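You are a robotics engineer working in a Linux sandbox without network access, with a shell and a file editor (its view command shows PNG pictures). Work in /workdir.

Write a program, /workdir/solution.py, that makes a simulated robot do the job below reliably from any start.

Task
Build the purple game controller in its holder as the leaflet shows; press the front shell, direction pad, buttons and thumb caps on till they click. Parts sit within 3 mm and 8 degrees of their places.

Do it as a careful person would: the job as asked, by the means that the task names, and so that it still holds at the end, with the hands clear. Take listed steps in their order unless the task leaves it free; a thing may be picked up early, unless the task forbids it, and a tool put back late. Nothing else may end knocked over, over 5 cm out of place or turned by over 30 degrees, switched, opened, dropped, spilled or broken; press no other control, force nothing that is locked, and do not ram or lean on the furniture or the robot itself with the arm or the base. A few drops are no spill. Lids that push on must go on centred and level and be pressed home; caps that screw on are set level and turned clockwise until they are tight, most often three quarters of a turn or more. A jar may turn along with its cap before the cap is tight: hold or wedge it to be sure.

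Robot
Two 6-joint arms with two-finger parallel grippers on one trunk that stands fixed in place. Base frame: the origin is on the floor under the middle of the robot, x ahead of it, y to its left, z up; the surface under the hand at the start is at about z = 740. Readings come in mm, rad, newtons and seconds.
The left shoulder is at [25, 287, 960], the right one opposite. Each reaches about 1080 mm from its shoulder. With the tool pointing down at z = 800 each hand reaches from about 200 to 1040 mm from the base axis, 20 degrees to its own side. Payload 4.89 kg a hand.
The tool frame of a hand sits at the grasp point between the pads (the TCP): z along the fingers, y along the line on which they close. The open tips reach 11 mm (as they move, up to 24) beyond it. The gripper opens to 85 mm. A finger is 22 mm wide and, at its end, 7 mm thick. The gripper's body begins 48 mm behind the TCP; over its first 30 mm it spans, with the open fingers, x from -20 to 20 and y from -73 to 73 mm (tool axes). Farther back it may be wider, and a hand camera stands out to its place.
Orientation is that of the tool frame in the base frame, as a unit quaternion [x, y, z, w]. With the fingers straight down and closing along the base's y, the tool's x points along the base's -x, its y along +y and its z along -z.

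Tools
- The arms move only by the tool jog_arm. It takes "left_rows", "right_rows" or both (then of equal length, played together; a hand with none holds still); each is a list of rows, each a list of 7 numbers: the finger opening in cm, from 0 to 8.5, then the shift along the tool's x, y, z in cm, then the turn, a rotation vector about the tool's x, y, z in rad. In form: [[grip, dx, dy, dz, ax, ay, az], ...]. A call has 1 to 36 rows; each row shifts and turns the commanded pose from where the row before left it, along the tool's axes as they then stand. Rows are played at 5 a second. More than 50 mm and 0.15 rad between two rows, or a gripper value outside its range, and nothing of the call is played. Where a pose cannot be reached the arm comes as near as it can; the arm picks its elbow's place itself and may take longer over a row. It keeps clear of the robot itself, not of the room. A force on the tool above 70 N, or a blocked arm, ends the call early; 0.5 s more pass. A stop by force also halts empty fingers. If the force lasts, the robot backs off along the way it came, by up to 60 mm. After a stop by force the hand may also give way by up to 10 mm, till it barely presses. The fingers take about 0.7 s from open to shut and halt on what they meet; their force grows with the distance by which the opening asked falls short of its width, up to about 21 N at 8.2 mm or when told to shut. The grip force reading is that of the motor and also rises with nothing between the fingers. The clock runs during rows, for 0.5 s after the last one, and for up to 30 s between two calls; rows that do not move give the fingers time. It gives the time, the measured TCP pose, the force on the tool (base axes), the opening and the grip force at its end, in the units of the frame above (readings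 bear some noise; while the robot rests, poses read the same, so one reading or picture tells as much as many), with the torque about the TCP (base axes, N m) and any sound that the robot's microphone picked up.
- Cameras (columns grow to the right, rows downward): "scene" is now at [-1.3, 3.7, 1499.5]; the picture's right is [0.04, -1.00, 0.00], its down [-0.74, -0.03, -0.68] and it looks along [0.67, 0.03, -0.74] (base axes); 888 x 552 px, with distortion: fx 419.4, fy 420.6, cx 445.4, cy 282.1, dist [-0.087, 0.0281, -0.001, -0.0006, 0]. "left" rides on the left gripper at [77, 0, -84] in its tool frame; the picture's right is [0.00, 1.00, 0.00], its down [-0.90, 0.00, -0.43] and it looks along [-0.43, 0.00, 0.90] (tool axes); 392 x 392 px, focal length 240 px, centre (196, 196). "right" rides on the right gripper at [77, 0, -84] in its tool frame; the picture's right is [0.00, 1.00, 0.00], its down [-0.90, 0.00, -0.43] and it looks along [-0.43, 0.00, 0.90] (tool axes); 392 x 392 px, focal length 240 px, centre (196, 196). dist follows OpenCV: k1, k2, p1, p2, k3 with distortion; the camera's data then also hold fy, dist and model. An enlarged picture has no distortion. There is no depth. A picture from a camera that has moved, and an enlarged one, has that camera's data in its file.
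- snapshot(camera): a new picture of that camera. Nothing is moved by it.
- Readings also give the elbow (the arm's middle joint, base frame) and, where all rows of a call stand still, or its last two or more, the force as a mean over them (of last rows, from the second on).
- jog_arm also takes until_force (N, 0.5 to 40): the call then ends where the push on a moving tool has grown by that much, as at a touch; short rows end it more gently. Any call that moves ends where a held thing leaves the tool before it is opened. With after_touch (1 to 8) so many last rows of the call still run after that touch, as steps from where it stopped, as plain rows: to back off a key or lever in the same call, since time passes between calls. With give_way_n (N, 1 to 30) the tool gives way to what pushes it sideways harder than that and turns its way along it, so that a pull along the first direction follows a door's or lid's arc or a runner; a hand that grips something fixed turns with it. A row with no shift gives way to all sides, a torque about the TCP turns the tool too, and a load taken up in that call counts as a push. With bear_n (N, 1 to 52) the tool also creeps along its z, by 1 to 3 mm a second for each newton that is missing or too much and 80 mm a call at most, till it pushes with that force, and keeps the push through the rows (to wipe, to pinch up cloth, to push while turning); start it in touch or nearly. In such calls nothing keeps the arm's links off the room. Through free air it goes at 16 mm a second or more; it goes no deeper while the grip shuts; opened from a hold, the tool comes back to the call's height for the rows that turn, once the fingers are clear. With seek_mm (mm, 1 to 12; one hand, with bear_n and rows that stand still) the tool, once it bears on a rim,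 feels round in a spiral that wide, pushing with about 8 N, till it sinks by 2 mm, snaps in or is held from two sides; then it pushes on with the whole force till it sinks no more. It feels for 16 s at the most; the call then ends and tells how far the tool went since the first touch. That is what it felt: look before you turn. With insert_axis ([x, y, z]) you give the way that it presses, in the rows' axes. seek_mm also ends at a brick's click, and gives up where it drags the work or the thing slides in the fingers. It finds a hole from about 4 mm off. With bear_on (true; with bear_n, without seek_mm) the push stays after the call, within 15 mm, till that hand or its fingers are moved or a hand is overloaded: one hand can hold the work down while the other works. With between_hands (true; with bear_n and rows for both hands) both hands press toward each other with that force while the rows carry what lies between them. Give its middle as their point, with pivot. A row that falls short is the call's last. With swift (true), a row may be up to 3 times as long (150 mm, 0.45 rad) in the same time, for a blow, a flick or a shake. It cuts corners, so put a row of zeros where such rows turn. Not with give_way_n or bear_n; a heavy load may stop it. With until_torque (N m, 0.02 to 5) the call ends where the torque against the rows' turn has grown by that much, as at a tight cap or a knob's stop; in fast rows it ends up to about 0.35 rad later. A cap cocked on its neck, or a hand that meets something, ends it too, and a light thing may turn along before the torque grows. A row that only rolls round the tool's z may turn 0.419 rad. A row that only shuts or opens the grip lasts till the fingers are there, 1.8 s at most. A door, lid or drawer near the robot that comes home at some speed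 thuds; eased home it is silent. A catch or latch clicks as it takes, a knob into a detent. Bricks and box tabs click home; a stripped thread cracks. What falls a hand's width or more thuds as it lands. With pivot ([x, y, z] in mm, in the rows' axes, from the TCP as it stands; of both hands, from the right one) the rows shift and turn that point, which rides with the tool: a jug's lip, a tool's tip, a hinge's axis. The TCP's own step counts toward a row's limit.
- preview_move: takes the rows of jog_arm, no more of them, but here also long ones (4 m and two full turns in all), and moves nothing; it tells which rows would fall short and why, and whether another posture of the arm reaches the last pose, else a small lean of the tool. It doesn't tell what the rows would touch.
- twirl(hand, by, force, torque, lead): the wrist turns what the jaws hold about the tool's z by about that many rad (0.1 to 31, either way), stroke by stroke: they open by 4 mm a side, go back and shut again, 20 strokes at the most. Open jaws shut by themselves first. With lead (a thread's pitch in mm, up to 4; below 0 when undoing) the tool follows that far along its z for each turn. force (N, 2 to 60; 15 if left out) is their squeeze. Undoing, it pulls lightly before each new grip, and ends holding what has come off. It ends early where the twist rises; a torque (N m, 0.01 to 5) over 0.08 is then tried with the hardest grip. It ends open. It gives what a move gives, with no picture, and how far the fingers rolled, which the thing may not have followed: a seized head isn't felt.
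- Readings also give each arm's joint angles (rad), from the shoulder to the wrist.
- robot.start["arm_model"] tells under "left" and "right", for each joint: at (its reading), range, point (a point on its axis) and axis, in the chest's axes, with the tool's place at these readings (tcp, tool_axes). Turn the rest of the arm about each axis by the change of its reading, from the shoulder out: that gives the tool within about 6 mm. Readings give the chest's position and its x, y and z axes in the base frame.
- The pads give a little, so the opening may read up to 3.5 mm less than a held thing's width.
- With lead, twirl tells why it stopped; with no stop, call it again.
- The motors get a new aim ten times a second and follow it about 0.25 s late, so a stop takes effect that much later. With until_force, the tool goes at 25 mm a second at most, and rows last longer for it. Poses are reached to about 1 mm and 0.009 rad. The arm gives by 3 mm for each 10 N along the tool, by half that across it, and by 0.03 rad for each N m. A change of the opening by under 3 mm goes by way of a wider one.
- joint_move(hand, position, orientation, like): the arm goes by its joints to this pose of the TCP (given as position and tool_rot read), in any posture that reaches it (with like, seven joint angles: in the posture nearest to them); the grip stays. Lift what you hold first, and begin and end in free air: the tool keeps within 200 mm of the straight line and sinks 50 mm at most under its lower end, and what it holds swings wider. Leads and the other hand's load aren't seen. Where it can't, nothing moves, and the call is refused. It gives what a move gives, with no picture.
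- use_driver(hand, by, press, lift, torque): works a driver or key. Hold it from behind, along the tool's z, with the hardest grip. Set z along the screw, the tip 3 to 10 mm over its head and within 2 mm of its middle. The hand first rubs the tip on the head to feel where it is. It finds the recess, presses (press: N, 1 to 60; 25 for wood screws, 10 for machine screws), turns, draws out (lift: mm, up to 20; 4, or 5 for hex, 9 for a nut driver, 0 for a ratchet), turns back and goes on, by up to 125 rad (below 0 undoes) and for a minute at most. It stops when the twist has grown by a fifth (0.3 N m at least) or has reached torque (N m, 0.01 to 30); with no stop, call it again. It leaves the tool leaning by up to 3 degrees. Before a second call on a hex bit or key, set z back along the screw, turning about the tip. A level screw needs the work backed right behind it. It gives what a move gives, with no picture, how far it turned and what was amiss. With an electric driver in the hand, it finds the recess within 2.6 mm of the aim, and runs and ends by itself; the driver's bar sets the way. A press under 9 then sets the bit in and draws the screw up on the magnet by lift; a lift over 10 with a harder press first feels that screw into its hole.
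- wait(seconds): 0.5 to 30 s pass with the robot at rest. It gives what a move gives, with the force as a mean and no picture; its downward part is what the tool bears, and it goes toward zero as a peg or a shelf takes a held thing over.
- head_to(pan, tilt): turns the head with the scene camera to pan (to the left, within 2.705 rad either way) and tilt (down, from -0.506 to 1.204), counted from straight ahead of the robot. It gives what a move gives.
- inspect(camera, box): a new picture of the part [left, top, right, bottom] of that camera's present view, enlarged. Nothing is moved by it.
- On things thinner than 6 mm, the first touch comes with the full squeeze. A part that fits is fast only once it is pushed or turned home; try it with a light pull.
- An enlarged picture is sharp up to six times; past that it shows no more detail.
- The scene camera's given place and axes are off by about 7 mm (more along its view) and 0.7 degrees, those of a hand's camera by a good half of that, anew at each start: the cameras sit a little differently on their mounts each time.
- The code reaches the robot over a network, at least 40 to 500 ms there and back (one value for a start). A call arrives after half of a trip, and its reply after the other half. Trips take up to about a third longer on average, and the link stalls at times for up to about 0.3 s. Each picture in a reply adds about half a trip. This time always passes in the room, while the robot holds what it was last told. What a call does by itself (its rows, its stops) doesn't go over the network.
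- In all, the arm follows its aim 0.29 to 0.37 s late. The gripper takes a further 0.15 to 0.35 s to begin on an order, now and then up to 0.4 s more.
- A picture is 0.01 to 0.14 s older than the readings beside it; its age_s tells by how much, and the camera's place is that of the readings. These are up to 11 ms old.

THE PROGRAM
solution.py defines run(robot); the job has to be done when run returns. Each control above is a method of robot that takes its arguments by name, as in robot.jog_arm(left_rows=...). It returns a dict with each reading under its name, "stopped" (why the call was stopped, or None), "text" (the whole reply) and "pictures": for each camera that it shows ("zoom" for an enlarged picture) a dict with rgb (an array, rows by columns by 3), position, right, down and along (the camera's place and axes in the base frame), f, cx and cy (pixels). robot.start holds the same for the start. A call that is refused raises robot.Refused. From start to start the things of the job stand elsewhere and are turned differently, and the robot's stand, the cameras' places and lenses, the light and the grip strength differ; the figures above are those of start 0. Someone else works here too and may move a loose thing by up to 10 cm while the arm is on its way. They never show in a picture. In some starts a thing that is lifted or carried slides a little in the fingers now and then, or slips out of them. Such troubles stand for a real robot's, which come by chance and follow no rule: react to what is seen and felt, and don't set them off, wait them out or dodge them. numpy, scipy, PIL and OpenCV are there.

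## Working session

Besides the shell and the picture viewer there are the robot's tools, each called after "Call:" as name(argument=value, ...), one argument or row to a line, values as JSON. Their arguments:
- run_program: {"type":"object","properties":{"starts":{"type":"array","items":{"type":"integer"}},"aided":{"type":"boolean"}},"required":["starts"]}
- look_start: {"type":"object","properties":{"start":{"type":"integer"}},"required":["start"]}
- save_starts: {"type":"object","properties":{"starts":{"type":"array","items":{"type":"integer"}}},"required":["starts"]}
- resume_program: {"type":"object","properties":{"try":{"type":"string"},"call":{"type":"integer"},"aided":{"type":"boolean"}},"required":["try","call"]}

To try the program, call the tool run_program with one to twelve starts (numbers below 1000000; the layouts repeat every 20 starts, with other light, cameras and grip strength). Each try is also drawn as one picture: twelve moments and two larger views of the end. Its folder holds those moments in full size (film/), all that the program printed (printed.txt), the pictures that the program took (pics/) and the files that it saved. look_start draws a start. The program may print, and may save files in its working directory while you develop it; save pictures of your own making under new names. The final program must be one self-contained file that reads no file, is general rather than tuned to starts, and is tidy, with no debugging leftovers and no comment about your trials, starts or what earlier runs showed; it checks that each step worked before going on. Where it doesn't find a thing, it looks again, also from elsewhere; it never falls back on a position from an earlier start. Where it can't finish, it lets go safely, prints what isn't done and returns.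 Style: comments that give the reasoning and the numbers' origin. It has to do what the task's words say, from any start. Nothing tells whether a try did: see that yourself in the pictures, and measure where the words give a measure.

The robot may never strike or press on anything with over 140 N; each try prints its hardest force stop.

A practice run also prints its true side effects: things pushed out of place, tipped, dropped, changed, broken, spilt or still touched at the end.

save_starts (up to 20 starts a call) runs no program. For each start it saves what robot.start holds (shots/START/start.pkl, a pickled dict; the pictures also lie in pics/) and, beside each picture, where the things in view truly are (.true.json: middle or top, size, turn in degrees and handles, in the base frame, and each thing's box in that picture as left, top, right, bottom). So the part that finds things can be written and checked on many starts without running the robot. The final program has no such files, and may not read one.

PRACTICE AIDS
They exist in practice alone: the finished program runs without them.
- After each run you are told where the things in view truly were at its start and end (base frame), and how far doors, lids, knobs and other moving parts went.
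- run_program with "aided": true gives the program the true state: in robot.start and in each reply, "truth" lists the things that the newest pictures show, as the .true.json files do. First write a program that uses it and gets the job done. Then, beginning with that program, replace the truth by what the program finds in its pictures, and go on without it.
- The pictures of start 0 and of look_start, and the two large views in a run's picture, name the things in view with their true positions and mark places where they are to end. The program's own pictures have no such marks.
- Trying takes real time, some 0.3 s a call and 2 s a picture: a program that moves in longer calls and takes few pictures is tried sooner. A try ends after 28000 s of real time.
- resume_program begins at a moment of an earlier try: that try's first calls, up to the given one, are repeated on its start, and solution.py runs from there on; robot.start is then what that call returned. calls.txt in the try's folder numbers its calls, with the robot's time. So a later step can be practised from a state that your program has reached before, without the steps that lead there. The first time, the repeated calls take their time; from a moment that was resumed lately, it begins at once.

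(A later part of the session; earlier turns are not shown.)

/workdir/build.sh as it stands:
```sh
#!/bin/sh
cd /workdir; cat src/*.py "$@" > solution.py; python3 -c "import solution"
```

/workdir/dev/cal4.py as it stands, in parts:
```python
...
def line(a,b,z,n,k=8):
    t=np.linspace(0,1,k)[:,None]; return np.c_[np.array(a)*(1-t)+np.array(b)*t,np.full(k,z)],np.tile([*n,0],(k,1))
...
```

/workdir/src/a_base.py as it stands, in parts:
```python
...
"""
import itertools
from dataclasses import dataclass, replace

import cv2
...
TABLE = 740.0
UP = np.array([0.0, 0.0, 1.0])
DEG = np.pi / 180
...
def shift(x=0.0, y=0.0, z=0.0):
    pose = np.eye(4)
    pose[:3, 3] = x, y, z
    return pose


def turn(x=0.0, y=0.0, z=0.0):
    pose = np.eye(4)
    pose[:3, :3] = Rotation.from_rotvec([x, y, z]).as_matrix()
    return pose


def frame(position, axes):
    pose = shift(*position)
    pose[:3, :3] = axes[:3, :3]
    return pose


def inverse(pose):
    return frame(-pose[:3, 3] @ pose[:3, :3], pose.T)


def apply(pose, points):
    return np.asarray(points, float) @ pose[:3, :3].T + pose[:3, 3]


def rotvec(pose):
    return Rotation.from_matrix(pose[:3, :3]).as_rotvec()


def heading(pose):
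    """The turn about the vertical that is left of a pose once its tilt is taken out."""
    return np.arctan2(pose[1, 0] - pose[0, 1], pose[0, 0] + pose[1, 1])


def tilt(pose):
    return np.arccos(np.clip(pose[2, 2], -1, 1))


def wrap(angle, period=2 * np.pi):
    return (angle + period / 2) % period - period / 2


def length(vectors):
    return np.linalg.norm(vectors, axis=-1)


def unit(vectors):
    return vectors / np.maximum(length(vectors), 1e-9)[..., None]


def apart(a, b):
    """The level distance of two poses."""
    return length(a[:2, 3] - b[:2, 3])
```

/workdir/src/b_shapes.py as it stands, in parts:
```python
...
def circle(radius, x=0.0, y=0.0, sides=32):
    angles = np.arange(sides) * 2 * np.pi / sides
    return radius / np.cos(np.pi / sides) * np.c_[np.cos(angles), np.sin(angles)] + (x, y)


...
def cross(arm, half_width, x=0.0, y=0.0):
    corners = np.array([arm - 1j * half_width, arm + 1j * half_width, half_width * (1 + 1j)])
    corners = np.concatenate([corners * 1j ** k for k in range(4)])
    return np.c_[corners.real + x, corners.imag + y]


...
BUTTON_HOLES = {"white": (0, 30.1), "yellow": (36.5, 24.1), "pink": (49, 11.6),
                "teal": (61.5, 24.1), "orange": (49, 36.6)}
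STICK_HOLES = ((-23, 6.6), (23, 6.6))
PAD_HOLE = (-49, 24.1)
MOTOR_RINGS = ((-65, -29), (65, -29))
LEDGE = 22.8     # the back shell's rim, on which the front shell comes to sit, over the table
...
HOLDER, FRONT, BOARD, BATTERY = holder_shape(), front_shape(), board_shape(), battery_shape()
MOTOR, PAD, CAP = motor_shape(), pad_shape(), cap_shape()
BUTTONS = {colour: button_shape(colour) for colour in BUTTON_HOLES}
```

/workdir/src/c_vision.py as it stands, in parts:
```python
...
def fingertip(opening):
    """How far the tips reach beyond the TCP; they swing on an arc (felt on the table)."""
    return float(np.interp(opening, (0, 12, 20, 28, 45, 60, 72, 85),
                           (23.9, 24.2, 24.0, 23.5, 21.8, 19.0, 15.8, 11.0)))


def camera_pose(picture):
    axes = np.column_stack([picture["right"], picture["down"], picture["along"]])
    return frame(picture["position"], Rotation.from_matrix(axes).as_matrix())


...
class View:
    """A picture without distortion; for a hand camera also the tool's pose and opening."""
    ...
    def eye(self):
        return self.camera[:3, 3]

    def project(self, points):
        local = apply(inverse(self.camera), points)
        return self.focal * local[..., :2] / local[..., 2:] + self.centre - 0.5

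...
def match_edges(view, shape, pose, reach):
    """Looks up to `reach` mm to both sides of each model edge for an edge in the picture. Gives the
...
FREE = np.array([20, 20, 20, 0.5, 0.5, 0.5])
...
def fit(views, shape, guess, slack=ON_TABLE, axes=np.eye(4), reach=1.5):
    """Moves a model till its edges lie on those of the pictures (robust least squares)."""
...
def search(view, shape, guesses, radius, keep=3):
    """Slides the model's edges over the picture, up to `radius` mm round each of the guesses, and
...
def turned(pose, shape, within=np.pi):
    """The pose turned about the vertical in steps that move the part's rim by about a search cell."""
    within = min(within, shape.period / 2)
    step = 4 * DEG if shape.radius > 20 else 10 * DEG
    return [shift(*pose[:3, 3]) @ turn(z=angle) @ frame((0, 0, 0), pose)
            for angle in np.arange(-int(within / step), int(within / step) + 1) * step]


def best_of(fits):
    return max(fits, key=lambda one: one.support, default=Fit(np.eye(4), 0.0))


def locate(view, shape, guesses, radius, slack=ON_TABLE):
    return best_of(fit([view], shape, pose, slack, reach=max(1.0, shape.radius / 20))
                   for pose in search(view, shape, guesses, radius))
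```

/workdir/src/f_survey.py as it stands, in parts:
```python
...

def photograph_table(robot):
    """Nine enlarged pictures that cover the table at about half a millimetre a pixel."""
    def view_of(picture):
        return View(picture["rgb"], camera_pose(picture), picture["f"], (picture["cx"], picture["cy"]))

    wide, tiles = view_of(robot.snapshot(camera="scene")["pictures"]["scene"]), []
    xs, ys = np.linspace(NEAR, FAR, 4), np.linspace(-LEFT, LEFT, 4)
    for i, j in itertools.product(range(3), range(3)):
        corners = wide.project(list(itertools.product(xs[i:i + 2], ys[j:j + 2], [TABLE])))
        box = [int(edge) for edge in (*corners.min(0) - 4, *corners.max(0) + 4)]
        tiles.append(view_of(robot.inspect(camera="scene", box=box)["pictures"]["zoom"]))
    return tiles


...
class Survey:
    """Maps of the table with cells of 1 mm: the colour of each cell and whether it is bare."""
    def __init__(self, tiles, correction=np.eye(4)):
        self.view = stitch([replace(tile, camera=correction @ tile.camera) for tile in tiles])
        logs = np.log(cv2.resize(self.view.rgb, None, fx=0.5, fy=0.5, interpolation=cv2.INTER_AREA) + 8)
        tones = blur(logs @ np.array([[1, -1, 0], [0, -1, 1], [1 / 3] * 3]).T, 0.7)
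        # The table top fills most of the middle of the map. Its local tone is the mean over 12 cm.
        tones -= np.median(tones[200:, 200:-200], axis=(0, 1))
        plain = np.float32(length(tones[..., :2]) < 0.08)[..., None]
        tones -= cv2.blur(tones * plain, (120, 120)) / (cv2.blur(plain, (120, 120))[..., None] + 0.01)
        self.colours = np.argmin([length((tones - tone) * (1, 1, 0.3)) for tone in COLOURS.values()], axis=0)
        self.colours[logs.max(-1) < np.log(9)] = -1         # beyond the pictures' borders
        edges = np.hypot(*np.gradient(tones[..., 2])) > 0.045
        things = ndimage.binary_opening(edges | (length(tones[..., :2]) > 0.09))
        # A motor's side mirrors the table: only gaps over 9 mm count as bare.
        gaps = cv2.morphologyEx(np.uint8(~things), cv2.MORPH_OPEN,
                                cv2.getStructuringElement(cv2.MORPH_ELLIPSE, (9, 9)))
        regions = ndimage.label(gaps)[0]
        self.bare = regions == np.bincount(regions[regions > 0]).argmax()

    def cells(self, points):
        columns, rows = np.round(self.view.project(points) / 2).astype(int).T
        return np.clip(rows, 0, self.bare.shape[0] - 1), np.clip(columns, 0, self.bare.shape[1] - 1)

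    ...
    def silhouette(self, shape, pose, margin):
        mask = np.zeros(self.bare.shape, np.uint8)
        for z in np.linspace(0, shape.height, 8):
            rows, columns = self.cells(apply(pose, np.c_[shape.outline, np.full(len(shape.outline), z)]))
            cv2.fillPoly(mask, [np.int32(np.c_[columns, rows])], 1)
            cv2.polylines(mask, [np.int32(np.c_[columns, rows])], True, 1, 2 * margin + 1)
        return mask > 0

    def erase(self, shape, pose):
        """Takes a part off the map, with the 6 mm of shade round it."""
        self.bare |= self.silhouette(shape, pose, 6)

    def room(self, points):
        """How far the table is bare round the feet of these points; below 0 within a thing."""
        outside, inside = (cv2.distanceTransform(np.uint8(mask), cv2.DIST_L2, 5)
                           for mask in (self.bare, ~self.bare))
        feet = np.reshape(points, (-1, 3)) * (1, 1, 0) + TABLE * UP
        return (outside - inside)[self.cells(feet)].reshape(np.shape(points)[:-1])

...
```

```bash
cd /workdir && cat > src/d_arm.py <<'E'
# --------------------------------------------------------------------------------------------- arms

DOWN = np.diag([-1.0, 1.0, -1.0, 1.0])      # fingers down, the hand camera on the robot's side
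# The hand camera in the tool frame, as the pictures' data give it; calibration finds the rest.
MOUNT = frame((76.8, 0, -84.4), np.array([[0, -0.9026, -0.4305], [1, 0, 0], [0, -0.4305, 0.9026]]))
CRUISE = TABLE + 105     # a held part hangs up to 38 below the TCP; the whole controller is 53 high
STILL = np.zeros(6)


class Trouble(Exception):
    """A step did not work out; the message tells what was seen or felt."""


def upright(position, yaw):
    return shift(*position) @ turn(z=yaw) @ DOWN


def at_height(pose, z):
    return shift(z=z - pose[2, 3]) @ pose


class Link:
    """Passes calls on to the robot, and keeps the newest readings and every sound heard."""

    def __init__(self, robot):
        self.robot, self.readings, self.sounds = robot, dict(robot.start), []

    def __call__(self, control, **arguments):
        try:
            reply = getattr(self.robot, control)(**arguments)
        except self.robot.Refused as refusal:
            raise Trouble(f"{control} was refused: {refusal}") from refusal
        self.readings.update(reply)
        self.sounds += re.findall("snap|click|pop", str(reply.get("heard", "")))
        return reply


class Arm:
    def __init__(self, link, side):
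        start = link.robot.start
        self.link, self.side = link, side
        self.sign = 1 if side == "left" else -1
        self.base = np.add(start["arm_model"][side]["point"][0], start["chest position"])
        # The camera's place in the pictures' data is off by a steady millimetre from the readings.
        self.offset = (self.pose @ MOUNT)[:3, 3] - start["pictures"][side]["position"]
        self.camera_error = np.eye(4)
        self.opening = 85.0          # as last ordered

    def reading(self, name):
        return np.array(self.link.readings[f"{self.side}_{name}"], float)

    @property
    def width(self):
        return float(self.reading("width"))

    @property
    def pose(self):
        return frame(self.reading("position"), Rotation.from_quat(self.reading("tool_rot")).as_matrix())

    def posture(self, pose):
        """The heading of the arm's plane, the span of its two long links and the wrist's roll.
        From arm_model: the wrist lies 242 behind the TCP, 134 beside that plane and 100 beyond
        the forearm's end."""
        wrist = pose[:3, 3] - 242 * pose[:3, 2] - self.base
        plane = (np.arctan2(wrist[1], wrist[0])
                 + self.sign * np.arcsin(134 / max(length(wrist[:2]), 134)))
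        across = np.array([-np.sin(plane), np.cos(plane), 0])
        ahead = unit(np.cross(pose[:3, 2], across))
        span = length(wrist + self.sign * 134 * across - 100 * ahead)
        return plane, span, np.arctan2(-ahead @ pose[:3, 1], -ahead @ pose[:3, 0])

    def reaches(self, pose):
        """The long links measure 425 + 392 and the wrist rolls 2.97 either way; keep a margin."""
        return all(200 < span < 810 and abs(roll) < 2.85
                   for _, span, roll in map(self.posture, (pose, at_height(pose, CRUISE))))

    def way(self, start, goal, step):
        """Poses along a straight line. The yaw goes round the side on which the wrist has no stop."""
        yaws, leans = [], []
        for pose in (start, goal):
            plane = self.posture(pose)[0]
            yaws.append(plane + wrap(heading(pose @ DOWN) - plane))
            leans.append(rotvec(turn(z=-yaws[-1]) @ pose @ DOWN))
        travel, yaw, lean = goal[:3, 3] - start[:3, 3], yaws[1] - yaws[0], leans[1] - leans[0]
        count = int(max(length(travel) / step, (abs(yaw) + length(lean)) / 0.145)) + 1
        return [shift(*start[:3, 3] + t * travel) @ turn(z=yaws[0] + t * yaw)
                @ turn(*leans[0] + t * lean) @ DOWN for t in np.arange(1, count + 1) / count]

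    def play(self, rows, **options):
        """Plays rows given in mm and rad. No move is meant to be cut short."""
        rows = [[float(v) for v in (self.opening / 10, *row[:3] / 10, *row[3:])] for row in rows]
        for first in range(0, len(rows), 36):
            reply = self.link("jog_arm", **{f"{self.side}_rows": rows[first:first + 36]}, **options)
            if reply["stopped"]:
                raise Trouble(f"the arm {reply['stopped']}")

    def move(self, *goals, step=35.0, **options):
        """Goes through the goals, `step` mm a row. A resting row lets the lagging arm arrive."""
        poses = [self.pose]
        for goal in goals:
            poses += self.way(poses[-1], goal, step)
        steps = [inverse(a) @ b for a, b in zip(poses, poses[1:])]
        self.play([np.r_[one[:3, 3], rotvec(one)] for one in steps] + [STILL], **options)
        if length(self.pose[:3, 3] - goals[-1][:3, 3]) > 12:
            raise Trouble(f"the {self.side} arm fell short of its aim")

    def lower(self, goal):
        """A slow approach that ends in trouble at a touch of 5 N, ten times the readings' noise."""
        self.move(goal, step=5, until_force=5)

    def rise(self):
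        if self.pose[2, 3] < CRUISE - 5:
            self.move(at_height(self.pose, CRUISE), step=20)

    def travel(self, goal, step=35.0):
        """Goes straight up, across above everything on the table, and straight down."""
        corners = [at_height(pose, CRUISE) for pose in (self.pose, goal) if pose[2, 3] < CRUISE - 5]
        self.move(*corners, goal, step=step)

    def park(self):
        """Here the arm is out of the other's way and out of the head camera's view of the work."""
        home = upright((400, self.sign * 520, 1000), 0)
        if apart(self.pose, home) > 20:
            self.travel(home, step=48)

    def trim(self, goal):
        """Jogged moves end up to 2 mm astray; a short move by the joints ends within half a mm."""
        reply = self.link("joint_move", hand=self.side, position=goal[:3, 3].tolist(),
                          orientation=Rotation.from_matrix(goal[:3, :3]).as_quat().tolist(),
                          like=self.reading("joint angles").tolist())
        if reply["stopped"]:
            raise Trouble(f"the arm {reply['stopped']}")

    def aim(self, goal, point):
        """Brings a point of the tool frame still nearer to its place. The arm moves in steps of
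        1 mm and 0.5 degrees, so what is left is made up by leaning the tool by about a degree."""
        self.trim(goal)
        miss = (apply(goal, point) - apply(self.pose, point)) * (1, 1, 0)
        if length(miss) > 0.25:
            lean = np.clip(np.cross(miss, UP) / point[2], -1.25 * DEG, 1.25 * DEG)
            self.trim(frame(self.pose[:3, 3], turn(*lean) @ self.pose))

    def bear(self, force, depth=0.0, hold=0):
        """Creeps along the tool by `depth`, unless something bears the force sooner, and pushes on
        for `hold` rows. Creeping keeps its line; in free air it makes 0.42 mm a row and newton."""
        self.play([STILL] * max(1, round(depth / (0.42 * force)) + hold), bear_n=force)

    def grip(self, opening):
        self.opening = opening
        self.play([STILL] * 3)

    def look(self, point, size):
        """An enlarged picture that spans `size` mm round a point."""
        x, y, z = apply(inverse(self.pose @ MOUNT @ self.camera_error), point)
        half = np.clip(120 * size / z, 33, 196)          # 33 px give the sharpest, sixfold picture
        u, v = np.clip(196 + 240 * np.array([x, y]) / z, half, 392 - half)
        box = [int(round(edge)) for edge in (u - half, v - half, u + half, v + half)]
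        picture = self.link("inspect", camera=self.side, box=box)["pictures"]["zoom"]
        camera = shift(*self.offset) @ camera_pose(picture)
        return View(picture["rgb"], camera @ self.camera_error, picture["f"],
                    (picture["cx"], picture["cy"]), camera @ inverse(MOUNT), self.width)


E
python3 - <<'E'
s=open('src/a_base.py').read()
s=s.replace("import itertools\n","import itertools\nimport re\n"); open('src/a_base.py','w').write(s)
s=open('src/f_survey.py').read()
s=s.replace("def photograph_table(robot)","def photograph_table(link)").replace('robot.snapshot(camera','link("snapshot", camera').replace('robot.inspect(camera','link("inspect", camera')
s=s.replace('''        tones -= np.median(tones[200:, 200:-200], axis=(0, 1))
        plain = np.float32(length(tones[..., :2]) < 0.08)[..., None]''','''        shown, middle = logs.max(-1) > np.log(9), np.s_[200:, 200:-200]
        tones -= np.median(tones[middle][shown[middle]], axis=0)
        plain = np.float32(shown & (length(tones[..., :2]) < 0.08))[..., None]''')
s=s.replace("self.colours[logs.max(-1) < np.log(9)] = -1         # beyond the pictures' borders","self.colours[~shown] = -1")
s=s.replace("np.uint8(~things)","np.uint8(shown & ~things)")
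open('src/f_survey.py','w').write(s)
s=open('src/c_vision.py').read()
s+='''def locate_propped(view, shape, guess, radius):
    """The same for a large part that may lie aslant on something up to 14 mm high. It is so wide
    that one close picture shows its height and tilt."""
    level = shift(*guess[:2, 3], TABLE) @ turn(z=heading(guess))
    lies = [guess, shift(z=14) @ level] + [shift(z=8) @ level @ turn(a * DEG, b * DEG)
                                           for a in (-16, -8, 0, 8, 16) for b in (-7, 0, 7)]
    guesses = [pose for lie in lies for pose in turned(lie, shape, 9 * DEG)]
    rough = [fit([view], shape, pose, FREE, reach=4) for pose in search(view, shape, guesses, radius, 6)]
    return best_of(fit([view], shape, one.pose, FREE) for one in rough)


'''
open('src/c_vision.py','w').write(s)
s=open('src/e_calib.py').read()
s+='''def calibrate_hand(arm, holder):
    """Shows a hand camera the holder from five sides, heights and leans; gives the holder's pose."""
    plane, views, fingers = arm.posture(holder @ DOWN)[0], [], None
    arm.opening = 20
    for yaw, distance, lean, aside in ((-30, 340, 0, 0.3), (-110, 225, 0, 0), (0, 215, 0.3, 0),
                                       (40, 150, 0, 0), (110, 225, 0, 0)):
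        axes = upright((0, 0, 0), plane + arm.sign * yaw * DEG) @ turn(y=lean)
        goal = shift(*apply(holder, LEDGE * UP) - apply(axes @ MOUNT, (0, -aside * distance, distance))) @ axes
        inward = unit((arm.base - goal[:3, 3]) * (1, 1, 0))
        arm.travel(next(filter(arm.reaches, (shift(*inward * k) @ goal for k in range(0, 200, 10))), goal))
        if not views:                # the head camera may be 6 cm off, so the first look is wide
            fingers = arm.look(apply(arm.pose, (11, 0, 10)), 55)
            holder = locate(arm.look(holder[:3, 3], 340), HOLDER, turned(holder, HOLDER, 9 * DEG), 75).pose
        views.append(arm.look(apply(holder, LEDGE * UP), 200))
    error, found = calibrate(views, holder, fingers)
    if found.support < 0.5:
        raise Trouble(f"the {arm.side} hand's pictures of the holder do not agree")
    arm.camera_error = arm.camera_error @ error
    return found.pose


'''
open('src/e_calib.py','w').write(s)
E
cat > src/g_parts.py <<'E'
# ------------------------------------------------------------------------------ the leaflet's steps

@dataclass(eq=False)
class Part:
    """A part and how it is handled. Heights are those of its underside over the table, as felt."""
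    name: str
    shape: Shape
    place: tuple             # in the holder's frame
    width: float             # between the fingers
    tips: float              # how far the fingertips stay above its underside
    angles: tuple            # the turns of the hand at which it can be gripped
    entry: float             # the height at which it meets the rim of its place, if it misses
    inside: float            # at this height it is surely in
    release: float           # how deep the fingers can take it
    seated: float
    middle: tuple = (0, 0)   # where it is gripped and pressed
    forces: tuple = ()       # tried in turn till it clicks
    pose: np.ndarray = None  # where it was last seen lying loose
    done: bool = False

    def holds(self):
        """The poses of the tool in the part's frame."""
        above = shift(*self.middle, self.tips + fingertip(self.width))
        return [above @ turn(z=angle * DEG) @ DOWN for angle in self.angles]

    def seats(self):
        """Its poses in the holder's frame that all look as in the leaflet."""
        return [shift(*self.place, self.seated) @ turn(z=angle)
                for angle in np.arange(0, 6.2, self.shape.period or 15 * DEG)]


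def leaflet():
    """Steps 2 to 8; the back shell of step 1 lies in the holder already.

    A press far from the middle of the front shell levers it off again, from about 0.9 N m on. The
    outermost button is 66 mm out, so the forces for pad and buttons stay under 13 N. Seated buttons
    stand 4 mm proud; a new one is let go half-way in, before the fingers meet its neighbours."""
    round_ = tuple(range(0, 360, 15))
    steps = [Part(f"{side} motor", MOTOR, place, 21.6, 13.8, round_, 21.5, 17.5, 13, 10)
             for side, place in zip(("left", "right"), MOTOR_RINGS)]
    # The battery is held by its ends, since beside it the shell's lip leaves the fingers no room;
    # the board is held across its two stick housings, the front shell across its waist.
    steps += [Part("battery", BATTERY, (0, 18), 44, 4.5, (90, -90), 13, 10.8, 8, 8),
              Part("board", BOARD, (0, 18), 59.5, 6, (90, -90), 26, 20.3, 18, 18.7, (0, -11.4)),
              Part("front shell", FRONT, (0, 0), 58, 3, (0, 180), 27, 25.2, 23, 22.9, (0, 18), (3, 7, 12, 20)),
              Part("direction pad", PAD, PAD_HOLE, 28, 8, (0, 90, 180, 270), 39, 36.5, 32.5, 29,
                   forces=(2, 5, 8, 11))]
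    steps += [Part(f"{colour} button", BUTTONS[colour], place, 12, 8.8, round_, 39, 37, 34.8, 29,
                   forces=(2, 5, 8, 11)) for colour, place in BUTTON_HOLES.items()]
    steps += [Part(f"{side} thumb cap", CAP, place, 18.6, 12.5, round_, 39, 36.5, 33.5, 33.5,
                   forces=(3, 7, 12, 18)) for side, place in zip(("left", "right"), STICK_HOLES)]
    return steps


def hand_outline(opening):
    """Points on the outside of the hand, in the tool frame: pads, ribs, knuckles, body, camera."""
    tip, half = fingertip(opening), opening / 2
    levels = [(11, half, tip), (11, half + 7, tip), (8, half + 14, tip - 6), (20, half + 35, tip - 40),
              (20, 73, -48), (60, 40, -65)]
    points = [(x * k, y * side, z) for x, y, z in levels for k in (-1, 0, 1) for side in (-1, 1)]
    return np.array(points + [(105, y, -70) for y in (-22, 0, 22)])


E
cat > src/h_job.py <<'E'
# ------------------------------------------------------------------------------------------ the job

SPARE = 10       # the fingers open by this much more than the part is wide
TRIES = 6        # for each part
# Where a part that met a rim is offered next, in the tool's axes. The places have 0.5 mm of play,
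# and the camera is least sure along the tool's x, the way it looks.
SECOND_TRIES = [(0.8, 0), (-0.8, 0), (0, 0.8), (0, -0.8), (1.6, 0), (-1.6, 0),
                (0.9, 0.9), (-0.9, -0.9), (0.9, -0.9), (-0.9, 0.9)]


@dataclass(eq=False)
class Grasp:
    part: Part
    held: np.ndarray         # the part's pose in the tool frame


class Job:
    def __init__(self, robot):
        self.link = Link(robot)
        self.arms = [Arm(self.link, side) for side in ("left", "right")]
        self.arm = self.arms[0]      # the one at work; the other is parked
        self.grasp = None
        self.parts = leaflet()
        self.front = next(part for part in self.parts if part.shape is FRONT)
        self.holder = None
        self.correction = np.eye(4)  # of the head camera's pose
        self.survey = None

    def use(self, arm):
        if arm is not self.arm:
            self.arm.park()
        self.arm = arm
        return arm

    # ------------------------------------------------------------------------------ finding things

    def get_bearings(self):
        """Finds the holder, calibrates both hand cameras on it, and by it the head camera."""
        for arm in self.arms:
            arm.park()
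        self.link("head_to", pan=0.0, tilt=0.85)
        tiles = photograph_table(self.link)
        survey = Survey(tiles)
        seen = best_of(survey.find(HOLDER))
        if seen.support < 0.25:
            raise Trouble("the holder with the back shell is not in sight")
        self.holder = seen.pose
        for arm in reversed(self.arms):
            self.holder = calibrate_hand(self.use(arm), self.holder)
        seen = fit([survey.view], HOLDER, seen.pose, np.array([20, 20, 10, 0.008, 0.008, 0.1]), reach=3)
        self.correction = self.holder @ inverse(seen.pose)
        self.survey = Survey(tiles, self.correction)
        self.take_stock(self.survey)

    def take_stock(self, survey):
        """Gives each loose part its place. The better of two fits on one spot has it."""
        loose = [part for part in self.parts if not part.done]
        taken = survey.silhouette(HOLDER, self.holder, 0)
        fits = [(one, shape) for shape in {part.shape for part in loose} for one in survey.find(shape, ~taken)]
        for part in loose:
            part.pose = None
        for one, shape in sorted(fits, key=lambda pair: -pair[0].support):
            part = next((part for part in loose if part.shape is shape and part.pose is None), None)
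            if part and one.support > 0.25 and not taken[survey.cells(apply(one.pose, shape.middle))]:
                part.pose = one.pose
                taken |= survey.silhouette(shape, one.pose, 2)

    def look_over_table(self):
        self.arm.park()
        self.survey = Survey(photograph_table(self.link), self.correction)
        self.take_stock(self.survey)

    def find(self, part):
        if part.pose is None:
            self.look_over_table()
        for cover in self.parts:     # the board or the front shell may lie on it
            if cover.shape.radius > max(50, part.shape.radius) and not cover.done and cover.pose is not None:
                under = self.survey.silhouette(cover.shape, cover.pose, 0)
                if part.pose is None or under[self.survey.cells(part.pose[:3, 3])]:
                    self.pick(cover)
                    self.set_down()
                    self.look_over_table()
        if part.pose is None:
            raise Trouble("it is not in sight")

    def measure(self, part):
        """A close look just before the grip: someone may have moved the part meanwhile."""
        shape = part.shape
        view = self.arm.look(apply(part.pose, shape.middle), 2 * shape.radius + 30)
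        seen = locate(view, shape, turned(part.pose, shape), 10 + shape.radius / 4)
        if shape.radius > 50:
            propped = locate_propped(view, shape, part.pose, 25)
            if propped.support > seen.support + 0.1 or propped.pose[2, 3] > TABLE + 2:
                seen = best_of([seen, propped])
        if seen.support < 0.55:
            raise Trouble("it does not lie where it was seen before")
        part.pose = seen.pose

    # ------------------------------------------------------------------- picking up and putting down

    def seat_for(self, arm, part, hold):
        """The seat that this arm reaches with this hold and the least turn, if there is one."""
        seats = [seat for seat in part.seats() if arm.reaches(self.holder @ seat @ hold)]
        return min(seats, key=lambda seat: abs(heading(self.holder @ seat @ hold @ DOWN)), default=None)

    def clearance(self, tools, opening):
        """How near the hand comes to other things at each of the poses. Loose parts are at most
        26 high; tall things are taken to rise as the leaflets lean, by 1.7 mm a mm."""
        points = np.array([apply(tool, hand_outline(opening)) for tool in tools])
        return (self.survey.room(points) + np.maximum(points[..., 2] - TABLE - 26, 0) / 1.7).min(1)

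    def plan(self, part, arms):
        """Chooses arm and hold: above all with room for the fingers, then one that also reaches
        the seat, then the arm that is at work already, with little turning."""
        options = [(arm, hold) for arm in arms for hold in part.holds() if arm.reaches(part.pose @ hold)]
        if not options:
            raise Trouble("it lies out of reach")
        rooms = self.clearance([part.pose @ hold for _, hold in options], part.width + SPARE)
        merits = [min(room, 0) + min(room, 8) / 4 + 5 * (self.seat_for(arm, part, hold) is not None)
                  + (arm is self.arm) + min(arm.sign * part.pose[1, 3] + 100, 0) / 50
                  - abs(heading(part.pose @ hold @ DOWN)) / 2 for (arm, hold), room in zip(options, rooms)]
        return options[np.argmax(merits)]

    def pick(self, part):
        self.survey.erase(part.shape, part.pose)
        arm, hold = self.plan(part, self.arms)
        self.use(arm).opening = part.width + SPARE
        arm.travel(at_height(part.pose @ hold, TABLE + 72))
        self.measure(part)
        goal = part.pose @ self.plan(part, [arm])[1]
        arm.move(at_height(goal, arm.pose[2, 3]), goal @ shift(z=part.tips - part.shape.height - 12))
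        arm.lower(goal @ shift(z=-1))
        arm.trim(goal)
        held = inverse(arm.pose) @ part.pose
        arm.grip(max(part.width - 12, 0))
        if abs(arm.width - part.width) > 2.5:
            raise Trouble(f"the fingers closed to {arm.width:.1f} mm, not to its {part.width} mm")
        self.grasp = Grasp(part, shift(y=-apply(held, (*part.middle, part.tips))[1]) @ held)
        part.pose = None
        arm.move(shift(z=16) @ arm.pose, step=4)     # slowly, as it may have lain on something

    def set_down(self):
        """Puts the held part on a bare spot that both arms reach, turned as in the leaflet."""
        arm, part, hold = self.arm, self.grasp.part, inverse(self.grasp.held)
        spots = np.array(list(itertools.product(range(400, 760, 10), range(-200, 201, 10), [TABLE])))
        merits = (np.minimum(self.survey.room(spots) - part.shape.radius, 45)
                  + np.minimum(length(spots - arm.pose[:3, 3]) - 2 * part.shape.radius - 30, 0)
                  - length(spots - self.holder[:3, 3]) / 30)
        poses = [shift(*spots[merits.argmax()]) @ turn(z=heading(self.holder) + angle * DEG)
                 for angle in (0, 45, -45, 90, -90, 180)]
        pose = next((pose for pose in poses if arm.reaches(pose @ hold)), poses[0])
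        arm.travel(shift(z=40) @ pose @ hold, step=25)
        arm.lower(shift(z=12) @ pose @ hold)
        arm.bear(3, depth=15)
        self.release()
        arm.rise()
        part.pose = pose

    def release(self):
        self.grasp = None
        self.arm.grip(self.arm.width + 7)

    # ------------------------------------------------------------------------------------- fitting

    def check_grasp(self):
        """Measures the part between the fingers; it may have slid or slipped out on the way."""
        arm, grasp, shape = self.arm, self.grasp, self.grasp.part.shape
        if abs(arm.width - grasp.part.width) > 2.5:
            raise Trouble(f"the fingers have closed to {arm.width:.1f} mm on the way")
        view = arm.look(apply(arm.pose @ grasp.held, shape.middle), 2 * shape.radius + 20)
        seen = fit([view], shape, view.tool @ grasp.held, np.array([1, 0.5, 0.1, 0.002, 0.003, 0.1]), view.tool)
        held = inverse(view.tool) @ seen.pose
        if seen.support < 0.5 or length(held[:3, 3] - grasp.held[:3, 3]) > 1.2:
            raise Trouble("it no longer sits in the fingers as it was gripped")
        grasp.held = held

    def check_holder(self, part):
        """The controller has some play between the holder's pegs, so it is measured anew."""
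        shape, raised = (FRONT, self.front.seats()[0]) if self.front.done else (HOLDER, np.eye(4))
        point, size = ((*part.place, part.entry), 90) if self.front.done else (LEDGE * UP, 200)
        seen = fit([self.arm.look(apply(self.holder, point), size)], shape, self.holder @ raised,
                   np.array([1, 1, 1e-3, 1e-5, 1e-5, 0.005]), reach=2)
        if seen.support > 0.45:
            self.holder = seen.pose @ inverse(raised)

    def insert(self, part, seat):
        arm = self.arm
        arm.travel(at_height(self.holder @ seat @ inverse(self.grasp.held), CRUISE), step=25)
        self.check_grasp()
        self.check_holder(part)
        held = self.grasp.held
        above = at_height(self.holder @ seat, TABLE + part.entry + 3.5) @ inverse(held)
        arm.move(at_height(above, arm.pose[2, 3]), shift(z=18) @ above)
        arm.lower(shift(z=2) @ above)
        for offset in [(0, 0)] + SECOND_TRIES:
            arm.aim(above @ shift(*offset), apply(held, (*part.middle, 0)))
            arm.bear(3, depth=(arm.pose @ held)[2, 3] - TABLE - part.release)
            if (arm.pose @ held)[2, 3] < TABLE + part.inside:
                self.release()
                return
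            arm.trim(at_height(arm.pose, above[2, 3]))
        raise Trouble("it does not sink into its place")

    def check_seated(self, part, seat):
        self.arm.opening = min(part.width + 25, 85)
        pose = self.holder @ seat
        view = self.arm.look(apply(pose, part.shape.middle), 2 * part.shape.radius + 25)
        seen = fit([view], part.shape, pose)
        if (seen.support < 0.35 or apart(seen.pose, pose) > 1.8
                or abs(heading(inverse(pose) @ seen.pose)) > 6 * DEG):
            raise Trouble("it does not sit in its place")

    def press(self, part, since):
        """Presses with the shut fingertips, harder step by step, till the part has clicked. The
        height at which they bear tells whether it is down."""
        arm, sounds = self.arm, self.link.sounds
        top = apply(self.holder @ part.seats()[0], (*part.middle, part.shape.height))
        # On the shell the fingers stand crosswise: lengthwise they would wedge between the caps.
        yaw = heading(arm.pose @ DOWN)
        if part is self.front:
            top = apply(self.holder, (0, 12, top[2] - TABLE))
            yaw += wrap(heading(self.holder) - yaw, np.pi)
        above = upright(top + (fingertip(0) + 6) * UP, yaw)
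        arm.move(at_height(arm.pose, TABLE + 88))
        arm.opening = 0
        arm.move(at_height(above, TABLE + 88))
        arm.grip(0)
        arm.lower(above)
        arm.trim(above)
        for number, force in enumerate(part.forces):
            arm.bear(force, depth=0 if number else 6, hold=5)
            proud = arm.pose[2, 3] - fingertip(0) - top[2]
            if number and sounds[since:] or abs(proud) > 4.5:
                break
        arm.rise()
        if abs(proud) > 2:
            raise Trouble(f"the fingertips bear {proud:+.1f} mm from where its top should be")
        if not set(sounds[since:]) - {"pop"}:
            raise Trouble("it has not clicked")

    def fit_part(self, part):
        self.find(part)
        self.pick(part)
        seat = self.seat_for(self.arm, part, inverse(self.grasp.held))
        if seat is None:             # too far for this arm, or past the stop of its wrist
            self.set_down()
            return
        since = len(self.link.sounds)
        self.insert(part, seat)
        if part.forces:
            self.press(part, since)
            if "pop" in self.link.sounds[since:]:
                self.press(self.front, len(self.link.sounds))
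        else:
            self.arm.rise()
            self.check_seated(part, seat)
        part.done = True

    def let_go(self):
        """Frees the hand after trouble: what it still holds goes back on the table."""
        if self.grasp and self.arm.width > self.arm.opening + 3:
            self.set_down()
        else:
            self.grasp = None
            self.arm.grip(min(self.arm.width + 7, 85))
            self.arm.rise()

    def build(self):
        self.get_bearings()
        for part in self.parts:
            for _ in range(TRIES):
                try:
                    self.fit_part(part)
                except Trouble as trouble:
                    print(f"{part.name}: {trouble}")
                    part.pose = None
                    self.let_go()
                if part.done:
                    print(f"{part.name}: in place")
                    break
            else:
                raise Trouble(f"the {part.name} could not be fitted")


def run(robot):
    job = Job(robot)
    try:
        job.build()
    except Trouble as trouble:
        print(f"Stopped: {trouble}.")
        print("Not done:", ", ".join(part.name for part in job.parts if not part.done))
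    job.arm.park()
E
cat > dev/debug.py <<'E'


# ---- DEBUG (development only)
import pickle, sys, time
np.set_printoptions(suppress=True,precision=2,linewidth=170)
def desc(p): return f"{p[:3,3].round(2)} yaw {heading(p)/DEG:.1f} tilt {tilt(p)/DEG:.1f}"
_J=[]; _N=[0]
def _log(*a): print(f"[{_N[0]} {_J[0].link.readings.get('clock')}]",*a,file=_F,flush=True)
_F=open('log.txt','w')
_print=print
def print(*a,**k):
    if 'file' not in k: _log('>>>',*a)
    _print(*a,**k)
def _over(v,shape,pose,tag):
    im=np.array(v.rgb,np.uint8); at,ac,off,tr=match_edges(v,shape,pose,.4)
    for q,o,t in zip(v.project(at),off,tr): cv2.circle(im,(int(q[0]*16),int(q[1]*16)),14,(0,255,255) if t>.5 and abs(o)<.35 else (255,0,0),-1,cv2.LINE_AA,4)
    cv2.imwrite(f'o{_N[0]:03d}_{tag}.jpg',im[::-1,::-1,::-1])
def _wrap(cls,name,after=None,before=None):
    f=getattr(cls,name)
    def g(self,*a,**k):
        if before: before(self,*a,**k)
        r=f(self,*a,**k)
        if after: after(self,r,*a,**k)
        return r
    setattr(cls,name,g)
def _count(self,r,c,**k):
    _N[0]+=1
    if r.get('heard'): _log('HEARD',r['heard'])
    if r.get('stopped'): _log('STOP',r['stopped'],_J[0].arm.pose[:3,3])
_wrap(Job,'__init__',lambda s,r,*a:_J.append(s)); _wrap(Link,'__call__',_count)
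_V=open('views.pkl','wb')
def _keep(s,v,*a): pickle.dump(dict(v.__dict__,n=_N[0],holder=_J[0].holder,held=_J[0].grasp and _J[0].grasp.held),_V); _V.flush()
_wrap(Arm,'look',_keep)
def _watch(name):
    f=globals()[name]
    def g(views,shape,guess,*a,**k):
        r=f(views,shape,guess,*a,**k); fr=sys._getframe(1); who=fr.f_code.co_name
        v=views[0] if isinstance(views,list) else views
        if isinstance(fr.f_locals.get('self'),Job) and v.tool is not None:
            g0=guess[len(guess)//2] if isinstance(guess,list) else guess
            _log(who,name,f'{r.support:.2f}','d(tool)',(r.pose[:3,3]-g0[:3,3])@v.tool[:3,:3],(rotvec(r.pose@inverse(g0))@v.tool[:3,:3]/DEG).round(1),desc(r.pose) if who=='measure' else ''); _over(v,shape,r.pose,who+name[6:])
        return r
    globals()[name]=g
for _n in ('fit','locate','locate_propped'): _watch(_n)
def _stock(s,r,sv,*a):
    im=cv2.resize(sv.view.rgb,None,fx=.5,fy=.5,interpolation=cv2.INTER_AREA).astype('u1')
    for p in s.parts:
        if p.pose is not None and not p.done:
            r_,c_=sv.cells(p.pose[:3,3]); cv2.putText(im,p.name,(int(c_),int(r_)),0,.4,(255,255,0)); cv2.circle(im,(int(c_),int(r_)),2,(255,0,0),-1)
    cv2.imwrite(f'o{_N[0]:03d}_survey.jpg',im[:,:,::-1]); _log('stock',{p.name:None if p.pose is None else tuple(int(x) for x in p.pose[:2,3]) for p in s.parts if not p.done})
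    pickle.dump(dict(holder=s.holder,correction=s.correction,err=[a.camera_error for a in s.arms],offset=[a.offset for a in s.arms]),open('cal.pkl','wb'))
_wrap(Job,'take_stock',_stock)
_wrap(Job,'plan',lambda s,r,p,*a:_log('plan',p.name,r[0].side,f'yaw {heading(p.pose@r[1]@DOWN)/DEG:.0f} room',s.clearance([p.pose@r[1]],p.width+SPARE)))
def _bear(a,r,force,**k):
    j=_J[0]; _log('bear',force,desc(inverse(j.holder)@a.pose@(j.grasp.held if j.grasp else shift(z=fingertip(0))@DOWN)),a.reading('force'))
_wrap(Arm,'bear',_bear)
_cal=calibrate
def calibrate(*a):
    e,h=_cal(*a); _log('calib',desc(h.pose),f'{h.support:.2f}',e[:3,3]); return e,h
E
./build.sh dev/debug.py
```

```text
(no output)
```

Call:
run_program(
  starts=[23,33,28,38],
)

```text
start 23: the program ran to its end; ended at 519 s after 343 calls; force stops 0; side effects: none; picture: runs/015_start23/film.png
truly, at the start (base frame, mm): rumble motor middle [468.0, 102.0, 752.0], turned 130.0 degrees; rumble motor middle [396.0, 201.0, 752.0], turned 81.0 degrees; battery pack middle [775.0, 3.0, 744.0], turned -66.0 degrees; stick board middle [553.0, -132.0, 758.0], turned 15.0 degrees; purple front shell middle [746.0, -188.0, 748.0], turned -86.0 degrees; white thumb cap middle [721.0, 187.0, 749.0], turned -67.0 degrees; white thumb cap middle [674.0, 206.0, 749.0], turned -68.0 degrees; direction pad middle [548.0, 184.0, 747.0], turned -97.0 degrees; orange face button middle [531.0, 264.0, 747.0], turned -57.0 degrees; teal face button middle [499.0, 52.0, 747.0], turned -68.0 degrees; pink face button middle [599.0, 188.0, 747.0], turned -66.0 degrees; yellow face button middle [488.0, 3.0, 747.0], turned 63.0 degrees; white face button middle [637.0, 185.0, 747.0], turned -62.0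 degrees; board rest middle [515.0, -125.0, 747.0], turned -112.0 degrees; dust washer middle [581.0, 405.0, 761.0], turned -90.0 degrees; shaft cover middle [645.0, 405.0, 764.0], turned -90.0 degrees
truly, at the end (base frame, mm): rumble motor middle [617.0, -15.0, 762.0], turned -90.0 degrees; rumble motor middle [617.0, 115.0, 762.0], turned -95.0 degrees; battery pack middle [665.0, 51.0, 752.0], turned -90.0 degrees; stick board middle [665.0, 50.0, 769.0], turned -90.0 degrees; purple front shell middle [647.0, 50.0, 771.0], turned -90.0 degrees; white thumb cap middle [654.0, 73.0, 782.0], turned -37.0 degrees; white thumb cap middle [654.0, 27.0, 782.0], turned -71.0 degrees; direction pad middle [670.0, 99.0, 776.0], turned -90.0 degrees; orange face button middle [683.0, 1.0, 776.0], turned -55.0 degrees; teal face button middle [671.0, -11.0, 776.0], turned -76.0 degrees; pink face button middle [658.0, 1.0, 776.0], turned -13.0 degrees; yellow face button middle [671.0, 14.0, 776.0], turned 66.0 degrees; white face button middle [677.0, 50.0, 776.0], turned -12.0 degrees; dust washer middle [581.0, 405.0, 761.0], turned -90.0 degrees; arcade stick case middle [645.0, 590.0, 783.0], turned -90.0 degrees; shaft cover middle [645.0, 405.0, 764.0], turned -90.0 degrees
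left motor: in place
right motor: in place
battery: in place
board: in place
front shell: in place
direction pad: in place
white button: in place
yellow button: in place
pink button: in place
teal button: in place
orange button: in place
left thumb cap: in place
right thumb cap: it does not lie where it was seen before
right thumb cap: in place

start 33: the program ran to its end; ended at 552 s after 360 calls; force stops 0; side effects: none; picture: runs/015_start33/film.png
truly, at the start (base frame, mm): rumble motor middle [605.0, 301.0, 752.0], turned 1.0 degrees; rumble motor middle [521.0, 106.0, 752.0], turned 131.0 degrees; stick board middle [525.0, -34.0, 759.0], turned 180.0 degrees; purple front shell middle [745.0, -124.0, 748.0], turned -170.0 degrees; white thumb cap middle [693.0, 188.0, 749.0], turned -111.0 degrees; white thumb cap middle [746.0, 276.0, 749.0], turned -62.0 degrees; direction pad middle [581.0, 197.0, 747.0], turned 107.0 degrees; orange face button middle [528.0, 236.0, 747.0], turned -108.0 degrees; teal face button middle [554.0, 61.0, 747.0], turned 14.0 degrees; pink face button middle [654.0, 172.0, 747.0], turned 123.0 degrees; yellow face button middle [632.0, -80.0, 747.0], turned -85.0 degrees; white face button middle [587.0, 74.0, 747.0], turned -65.0 degrees; dust washer middle [631.0, 405.0, 761.0], turned -90.0 degrees; shaft cover middle [695.0, 405.0, 764.0], turned -90.0 degrees; ball top middle [759.0, 405.0, 764.0], turned -90.0 degrees; peg stand middle [695.0, 405.0, 751.0], turned -90.0 degrees
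truly, at the end (base frame, mm): rumble motor middle [666.0, -14.0, 762.0], turned -91.0 degrees; rumble motor middle [667.0, 115.0, 762.0], turned -87.0 degrees; stick board middle [714.0, 49.0, 769.0], turned -90.0 degrees; purple front shell middle [696.0, 50.0, 771.0], turned -90.0 degrees; white thumb cap middle [702.0, 27.0, 782.0], turned -51.0 degrees; white thumb cap middle [702.0, 73.0, 782.0], turned -62.0 degrees; direction pad middle [720.0, 99.0, 776.0], turned 90.0 degrees; orange face button middle [732.0, 1.0, 776.0], turned -104.0 degrees; teal face button middle [719.0, -12.0, 776.0], turned -46.0 degrees; pink face button middle [707.0, 1.0, 776.0], turned -167.0 degrees; yellow face button middle [719.0, 13.0, 776.0], turned -166.0 degrees; white face button middle [725.0, 50.0, 776.0], turned -74.0 degrees; dust washer middle [631.0, 405.0, 761.0], turned -90.0 degrees; arcade stick case middle [695.0, 590.0, 783.0], turned -90.0 degrees; shaft cover middle [695.0, 405.0, 764.0], turned -90.0 degrees; peg stand middle [695.0, 405.0, 751.0], turned -90.0 degrees
left motor: in place
right motor: in place
battery: in place
board: in place
front shell: in place
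direction pad: in place
white button: in place
yellow button: in place
pink button: in place
teal button: in place
orange button: in place
left thumb cap: in place
right thumb cap: in place

start 28: the program ran to its end; ended at 505 s after 338 calls; force stops 0; side effects: none; picture: runs/015_start28/film.png
truly, at the start (base frame, mm): rumble motor middle [821.0, 75.0, 752.0], turned -21.0 degrees; rumble motor middle [536.0, -129.0, 752.0], turned -30.0 degrees; battery pack middle [826.0, -195.0, 744.0], turned 24.0 degrees; stick board middle [539.0, -232.0, 758.0], turned 66.0 degrees; purple front shell middle [766.0, -337.0, 748.0], turned 82.0 degrees; white thumb cap middle [799.0, -30.0, 749.0], turned -57.0 degrees; white thumb cap middle [681.0, 62.0, 749.0], turned -53.0 degrees; direction pad middle [604.0, 34.0, 747.0], turned -51.0 degrees; orange face button middle [692.0, 106.0, 747.0], turned -124.0 degrees; teal face button middle [642.0, -220.0, 747.0], turned -99.0 degrees; pink face button middle [566.0, -13.0, 747.0], turned -108.0 degrees; white face button middle [720.0, 43.0, 747.0], turned -62.0 degrees; board rest middle [553.0, -305.0, 747.0], turned -109.0 degrees; dust washer middle [631.0, 255.0, 761.0], turned -90.0 degrees; shaft cover middle [695.0, 255.0, 764.0], turned -90.0 degrees; peg stand middle [695.0, 255.0, 751.0], turned -90.0 degrees
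truly, at the end (base frame, mm): rumble motor middle [667.0, -165.0, 762.0], turned -90.0 degrees; stick board middle [714.0, -100.0, 769.0], turned -90.0 degrees; purple front shell middle [696.0, -100.0, 771.0], turned -90.0 degrees; white thumb cap middle [703.0, -77.0, 782.0], turned 93.0 degrees; white thumb cap middle [703.0, -123.0, 782.0], turned -53.0 degrees; direction pad middle [720.0, -51.0, 776.0], turned 0.0 degrees; orange face button middle [732.0, -149.0, 776.0], turned -128.0 degrees; teal face button middle [720.0, -162.0, 776.0], turned -170.0 degrees; pink face button middle [707.0, -149.0, 776.0], turned -103.0 degrees; yellow face button middle [720.0, -137.0, 776.0], turned -104.0 degrees; white face button middle [726.0, -100.0, 776.0], turned -15.0 degrees; board rest middle [553.0, -305.0, 747.0], turned -109.0 degrees; arcade stick case middle [695.0, 440.0, 783.0], turned -90.0 degrees; dust washer middle [631.0, 255.0, 761.0], turned -90.0 degrees
left motor: in place
right motor: in place
battery: in place
board: in place
front shell: in place
direction pad: in place
white button: in place
yellow button: in place
pink button: in place
teal button: in place
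orange button: in place
left thumb cap: in place
right thumb cap: in place

start 38: the program ran to its end; ended at 542 s after 343 calls; force stops 0; side effects: none; picture: runs/015_start38/film.png
truly, at the start (base frame, mm): rumble motor middle [892.0, 210.0, 752.0], turned 6.0 degrees; rumble motor middle [869.0, 330.0, 752.0], turned 156.0 degrees; battery pack middle [875.0, 36.0, 744.0], turned 4.0 degrees; stick board middle [682.0, -136.0, 764.0], turned -44.0 degrees; purple front shell middle [847.0, -114.0, 748.0], turned -93.0 degrees; white thumb cap middle [818.0, 245.0, 749.0], turned -80.0 degrees; white thumb cap middle [705.0, 278.0, 749.0], turned -61.0 degrees; direction pad middle [583.0, 120.0, 747.0], turned -123.0 degrees; orange face button middle [547.0, 187.0, 747.0], turned -88.0 degrees; teal face button middle [681.0, -31.0, 747.0], turned -91.0 degrees; pink face button middle [655.0, 163.0, 747.0], turned -109.0 degrees; yellow face button middle [605.0, 61.0, 747.0], turned -120.0 degrees; white face button middle [657.0, 199.0, 747.0], turned -116.0 degrees; board rest middle [663.0, -101.0, 747.0], turned -60.0 degrees; dust washer middle [681.0, 455.0, 761.0], turned -90.0 degrees; shaft cover middle [745.0, 455.0, 764.0], turned -90.0 degrees
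truly, at the end (base frame, mm): rumble motor middle [716.0, 35.0, 762.0], turned -92.0 degrees; rumble motor middle [717.0, 164.0, 762.0], turned -86.0 degrees; stick board middle [764.0, 99.0, 769.0], turned -90.0 degrees; purple front shell middle [746.0, 100.0, 771.0], turned -90.0 degrees; white thumb cap middle [752.0, 122.0, 782.0], turned -96.0 degrees; white thumb cap middle [752.0, 76.0, 782.0], turned -61.0 degrees; direction pad middle [770.0, 148.0, 776.0], turned 180.0 degrees; orange face button middle [781.0, 50.0, 776.0], turned -164.0 degrees; teal face button middle [769.0, 38.0, 776.0], turned 178.0 degrees; pink face button middle [756.0, 50.0, 776.0], turned -105.0 degrees; yellow face button middle [769.0, 63.0, 776.0], turned 179.0 degrees; white face button middle [775.0, 99.0, 776.0], turned -53.0 degrees; dust washer middle [681.0, 455.0, 761.0], turned -90.0 degrees; shaft cover middle [745.0, 455.0, 764.0], turned -90.0 degrees; peg stand middle [745.0, 455.0, 751.0], turned -90.0 degrees; seam brush middle [705.0, -710.0, 753.0], turned 0.0 degrees
left motor: in place
right motor: in place
battery: in place
board: in place
front shell: in place
direction pad: in place
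white button: in place
yellow button: in place
pink button: in place
teal button: it no longer sits in the fingers as it was gripped
teal button: in place
orange button: in place
left thumb cap: in place
right thumb cap: in place
```

```bash
cd /workdir; ls runs | tail -4
```

```text
015_start23
015_start28
015_start33
015_start38
```

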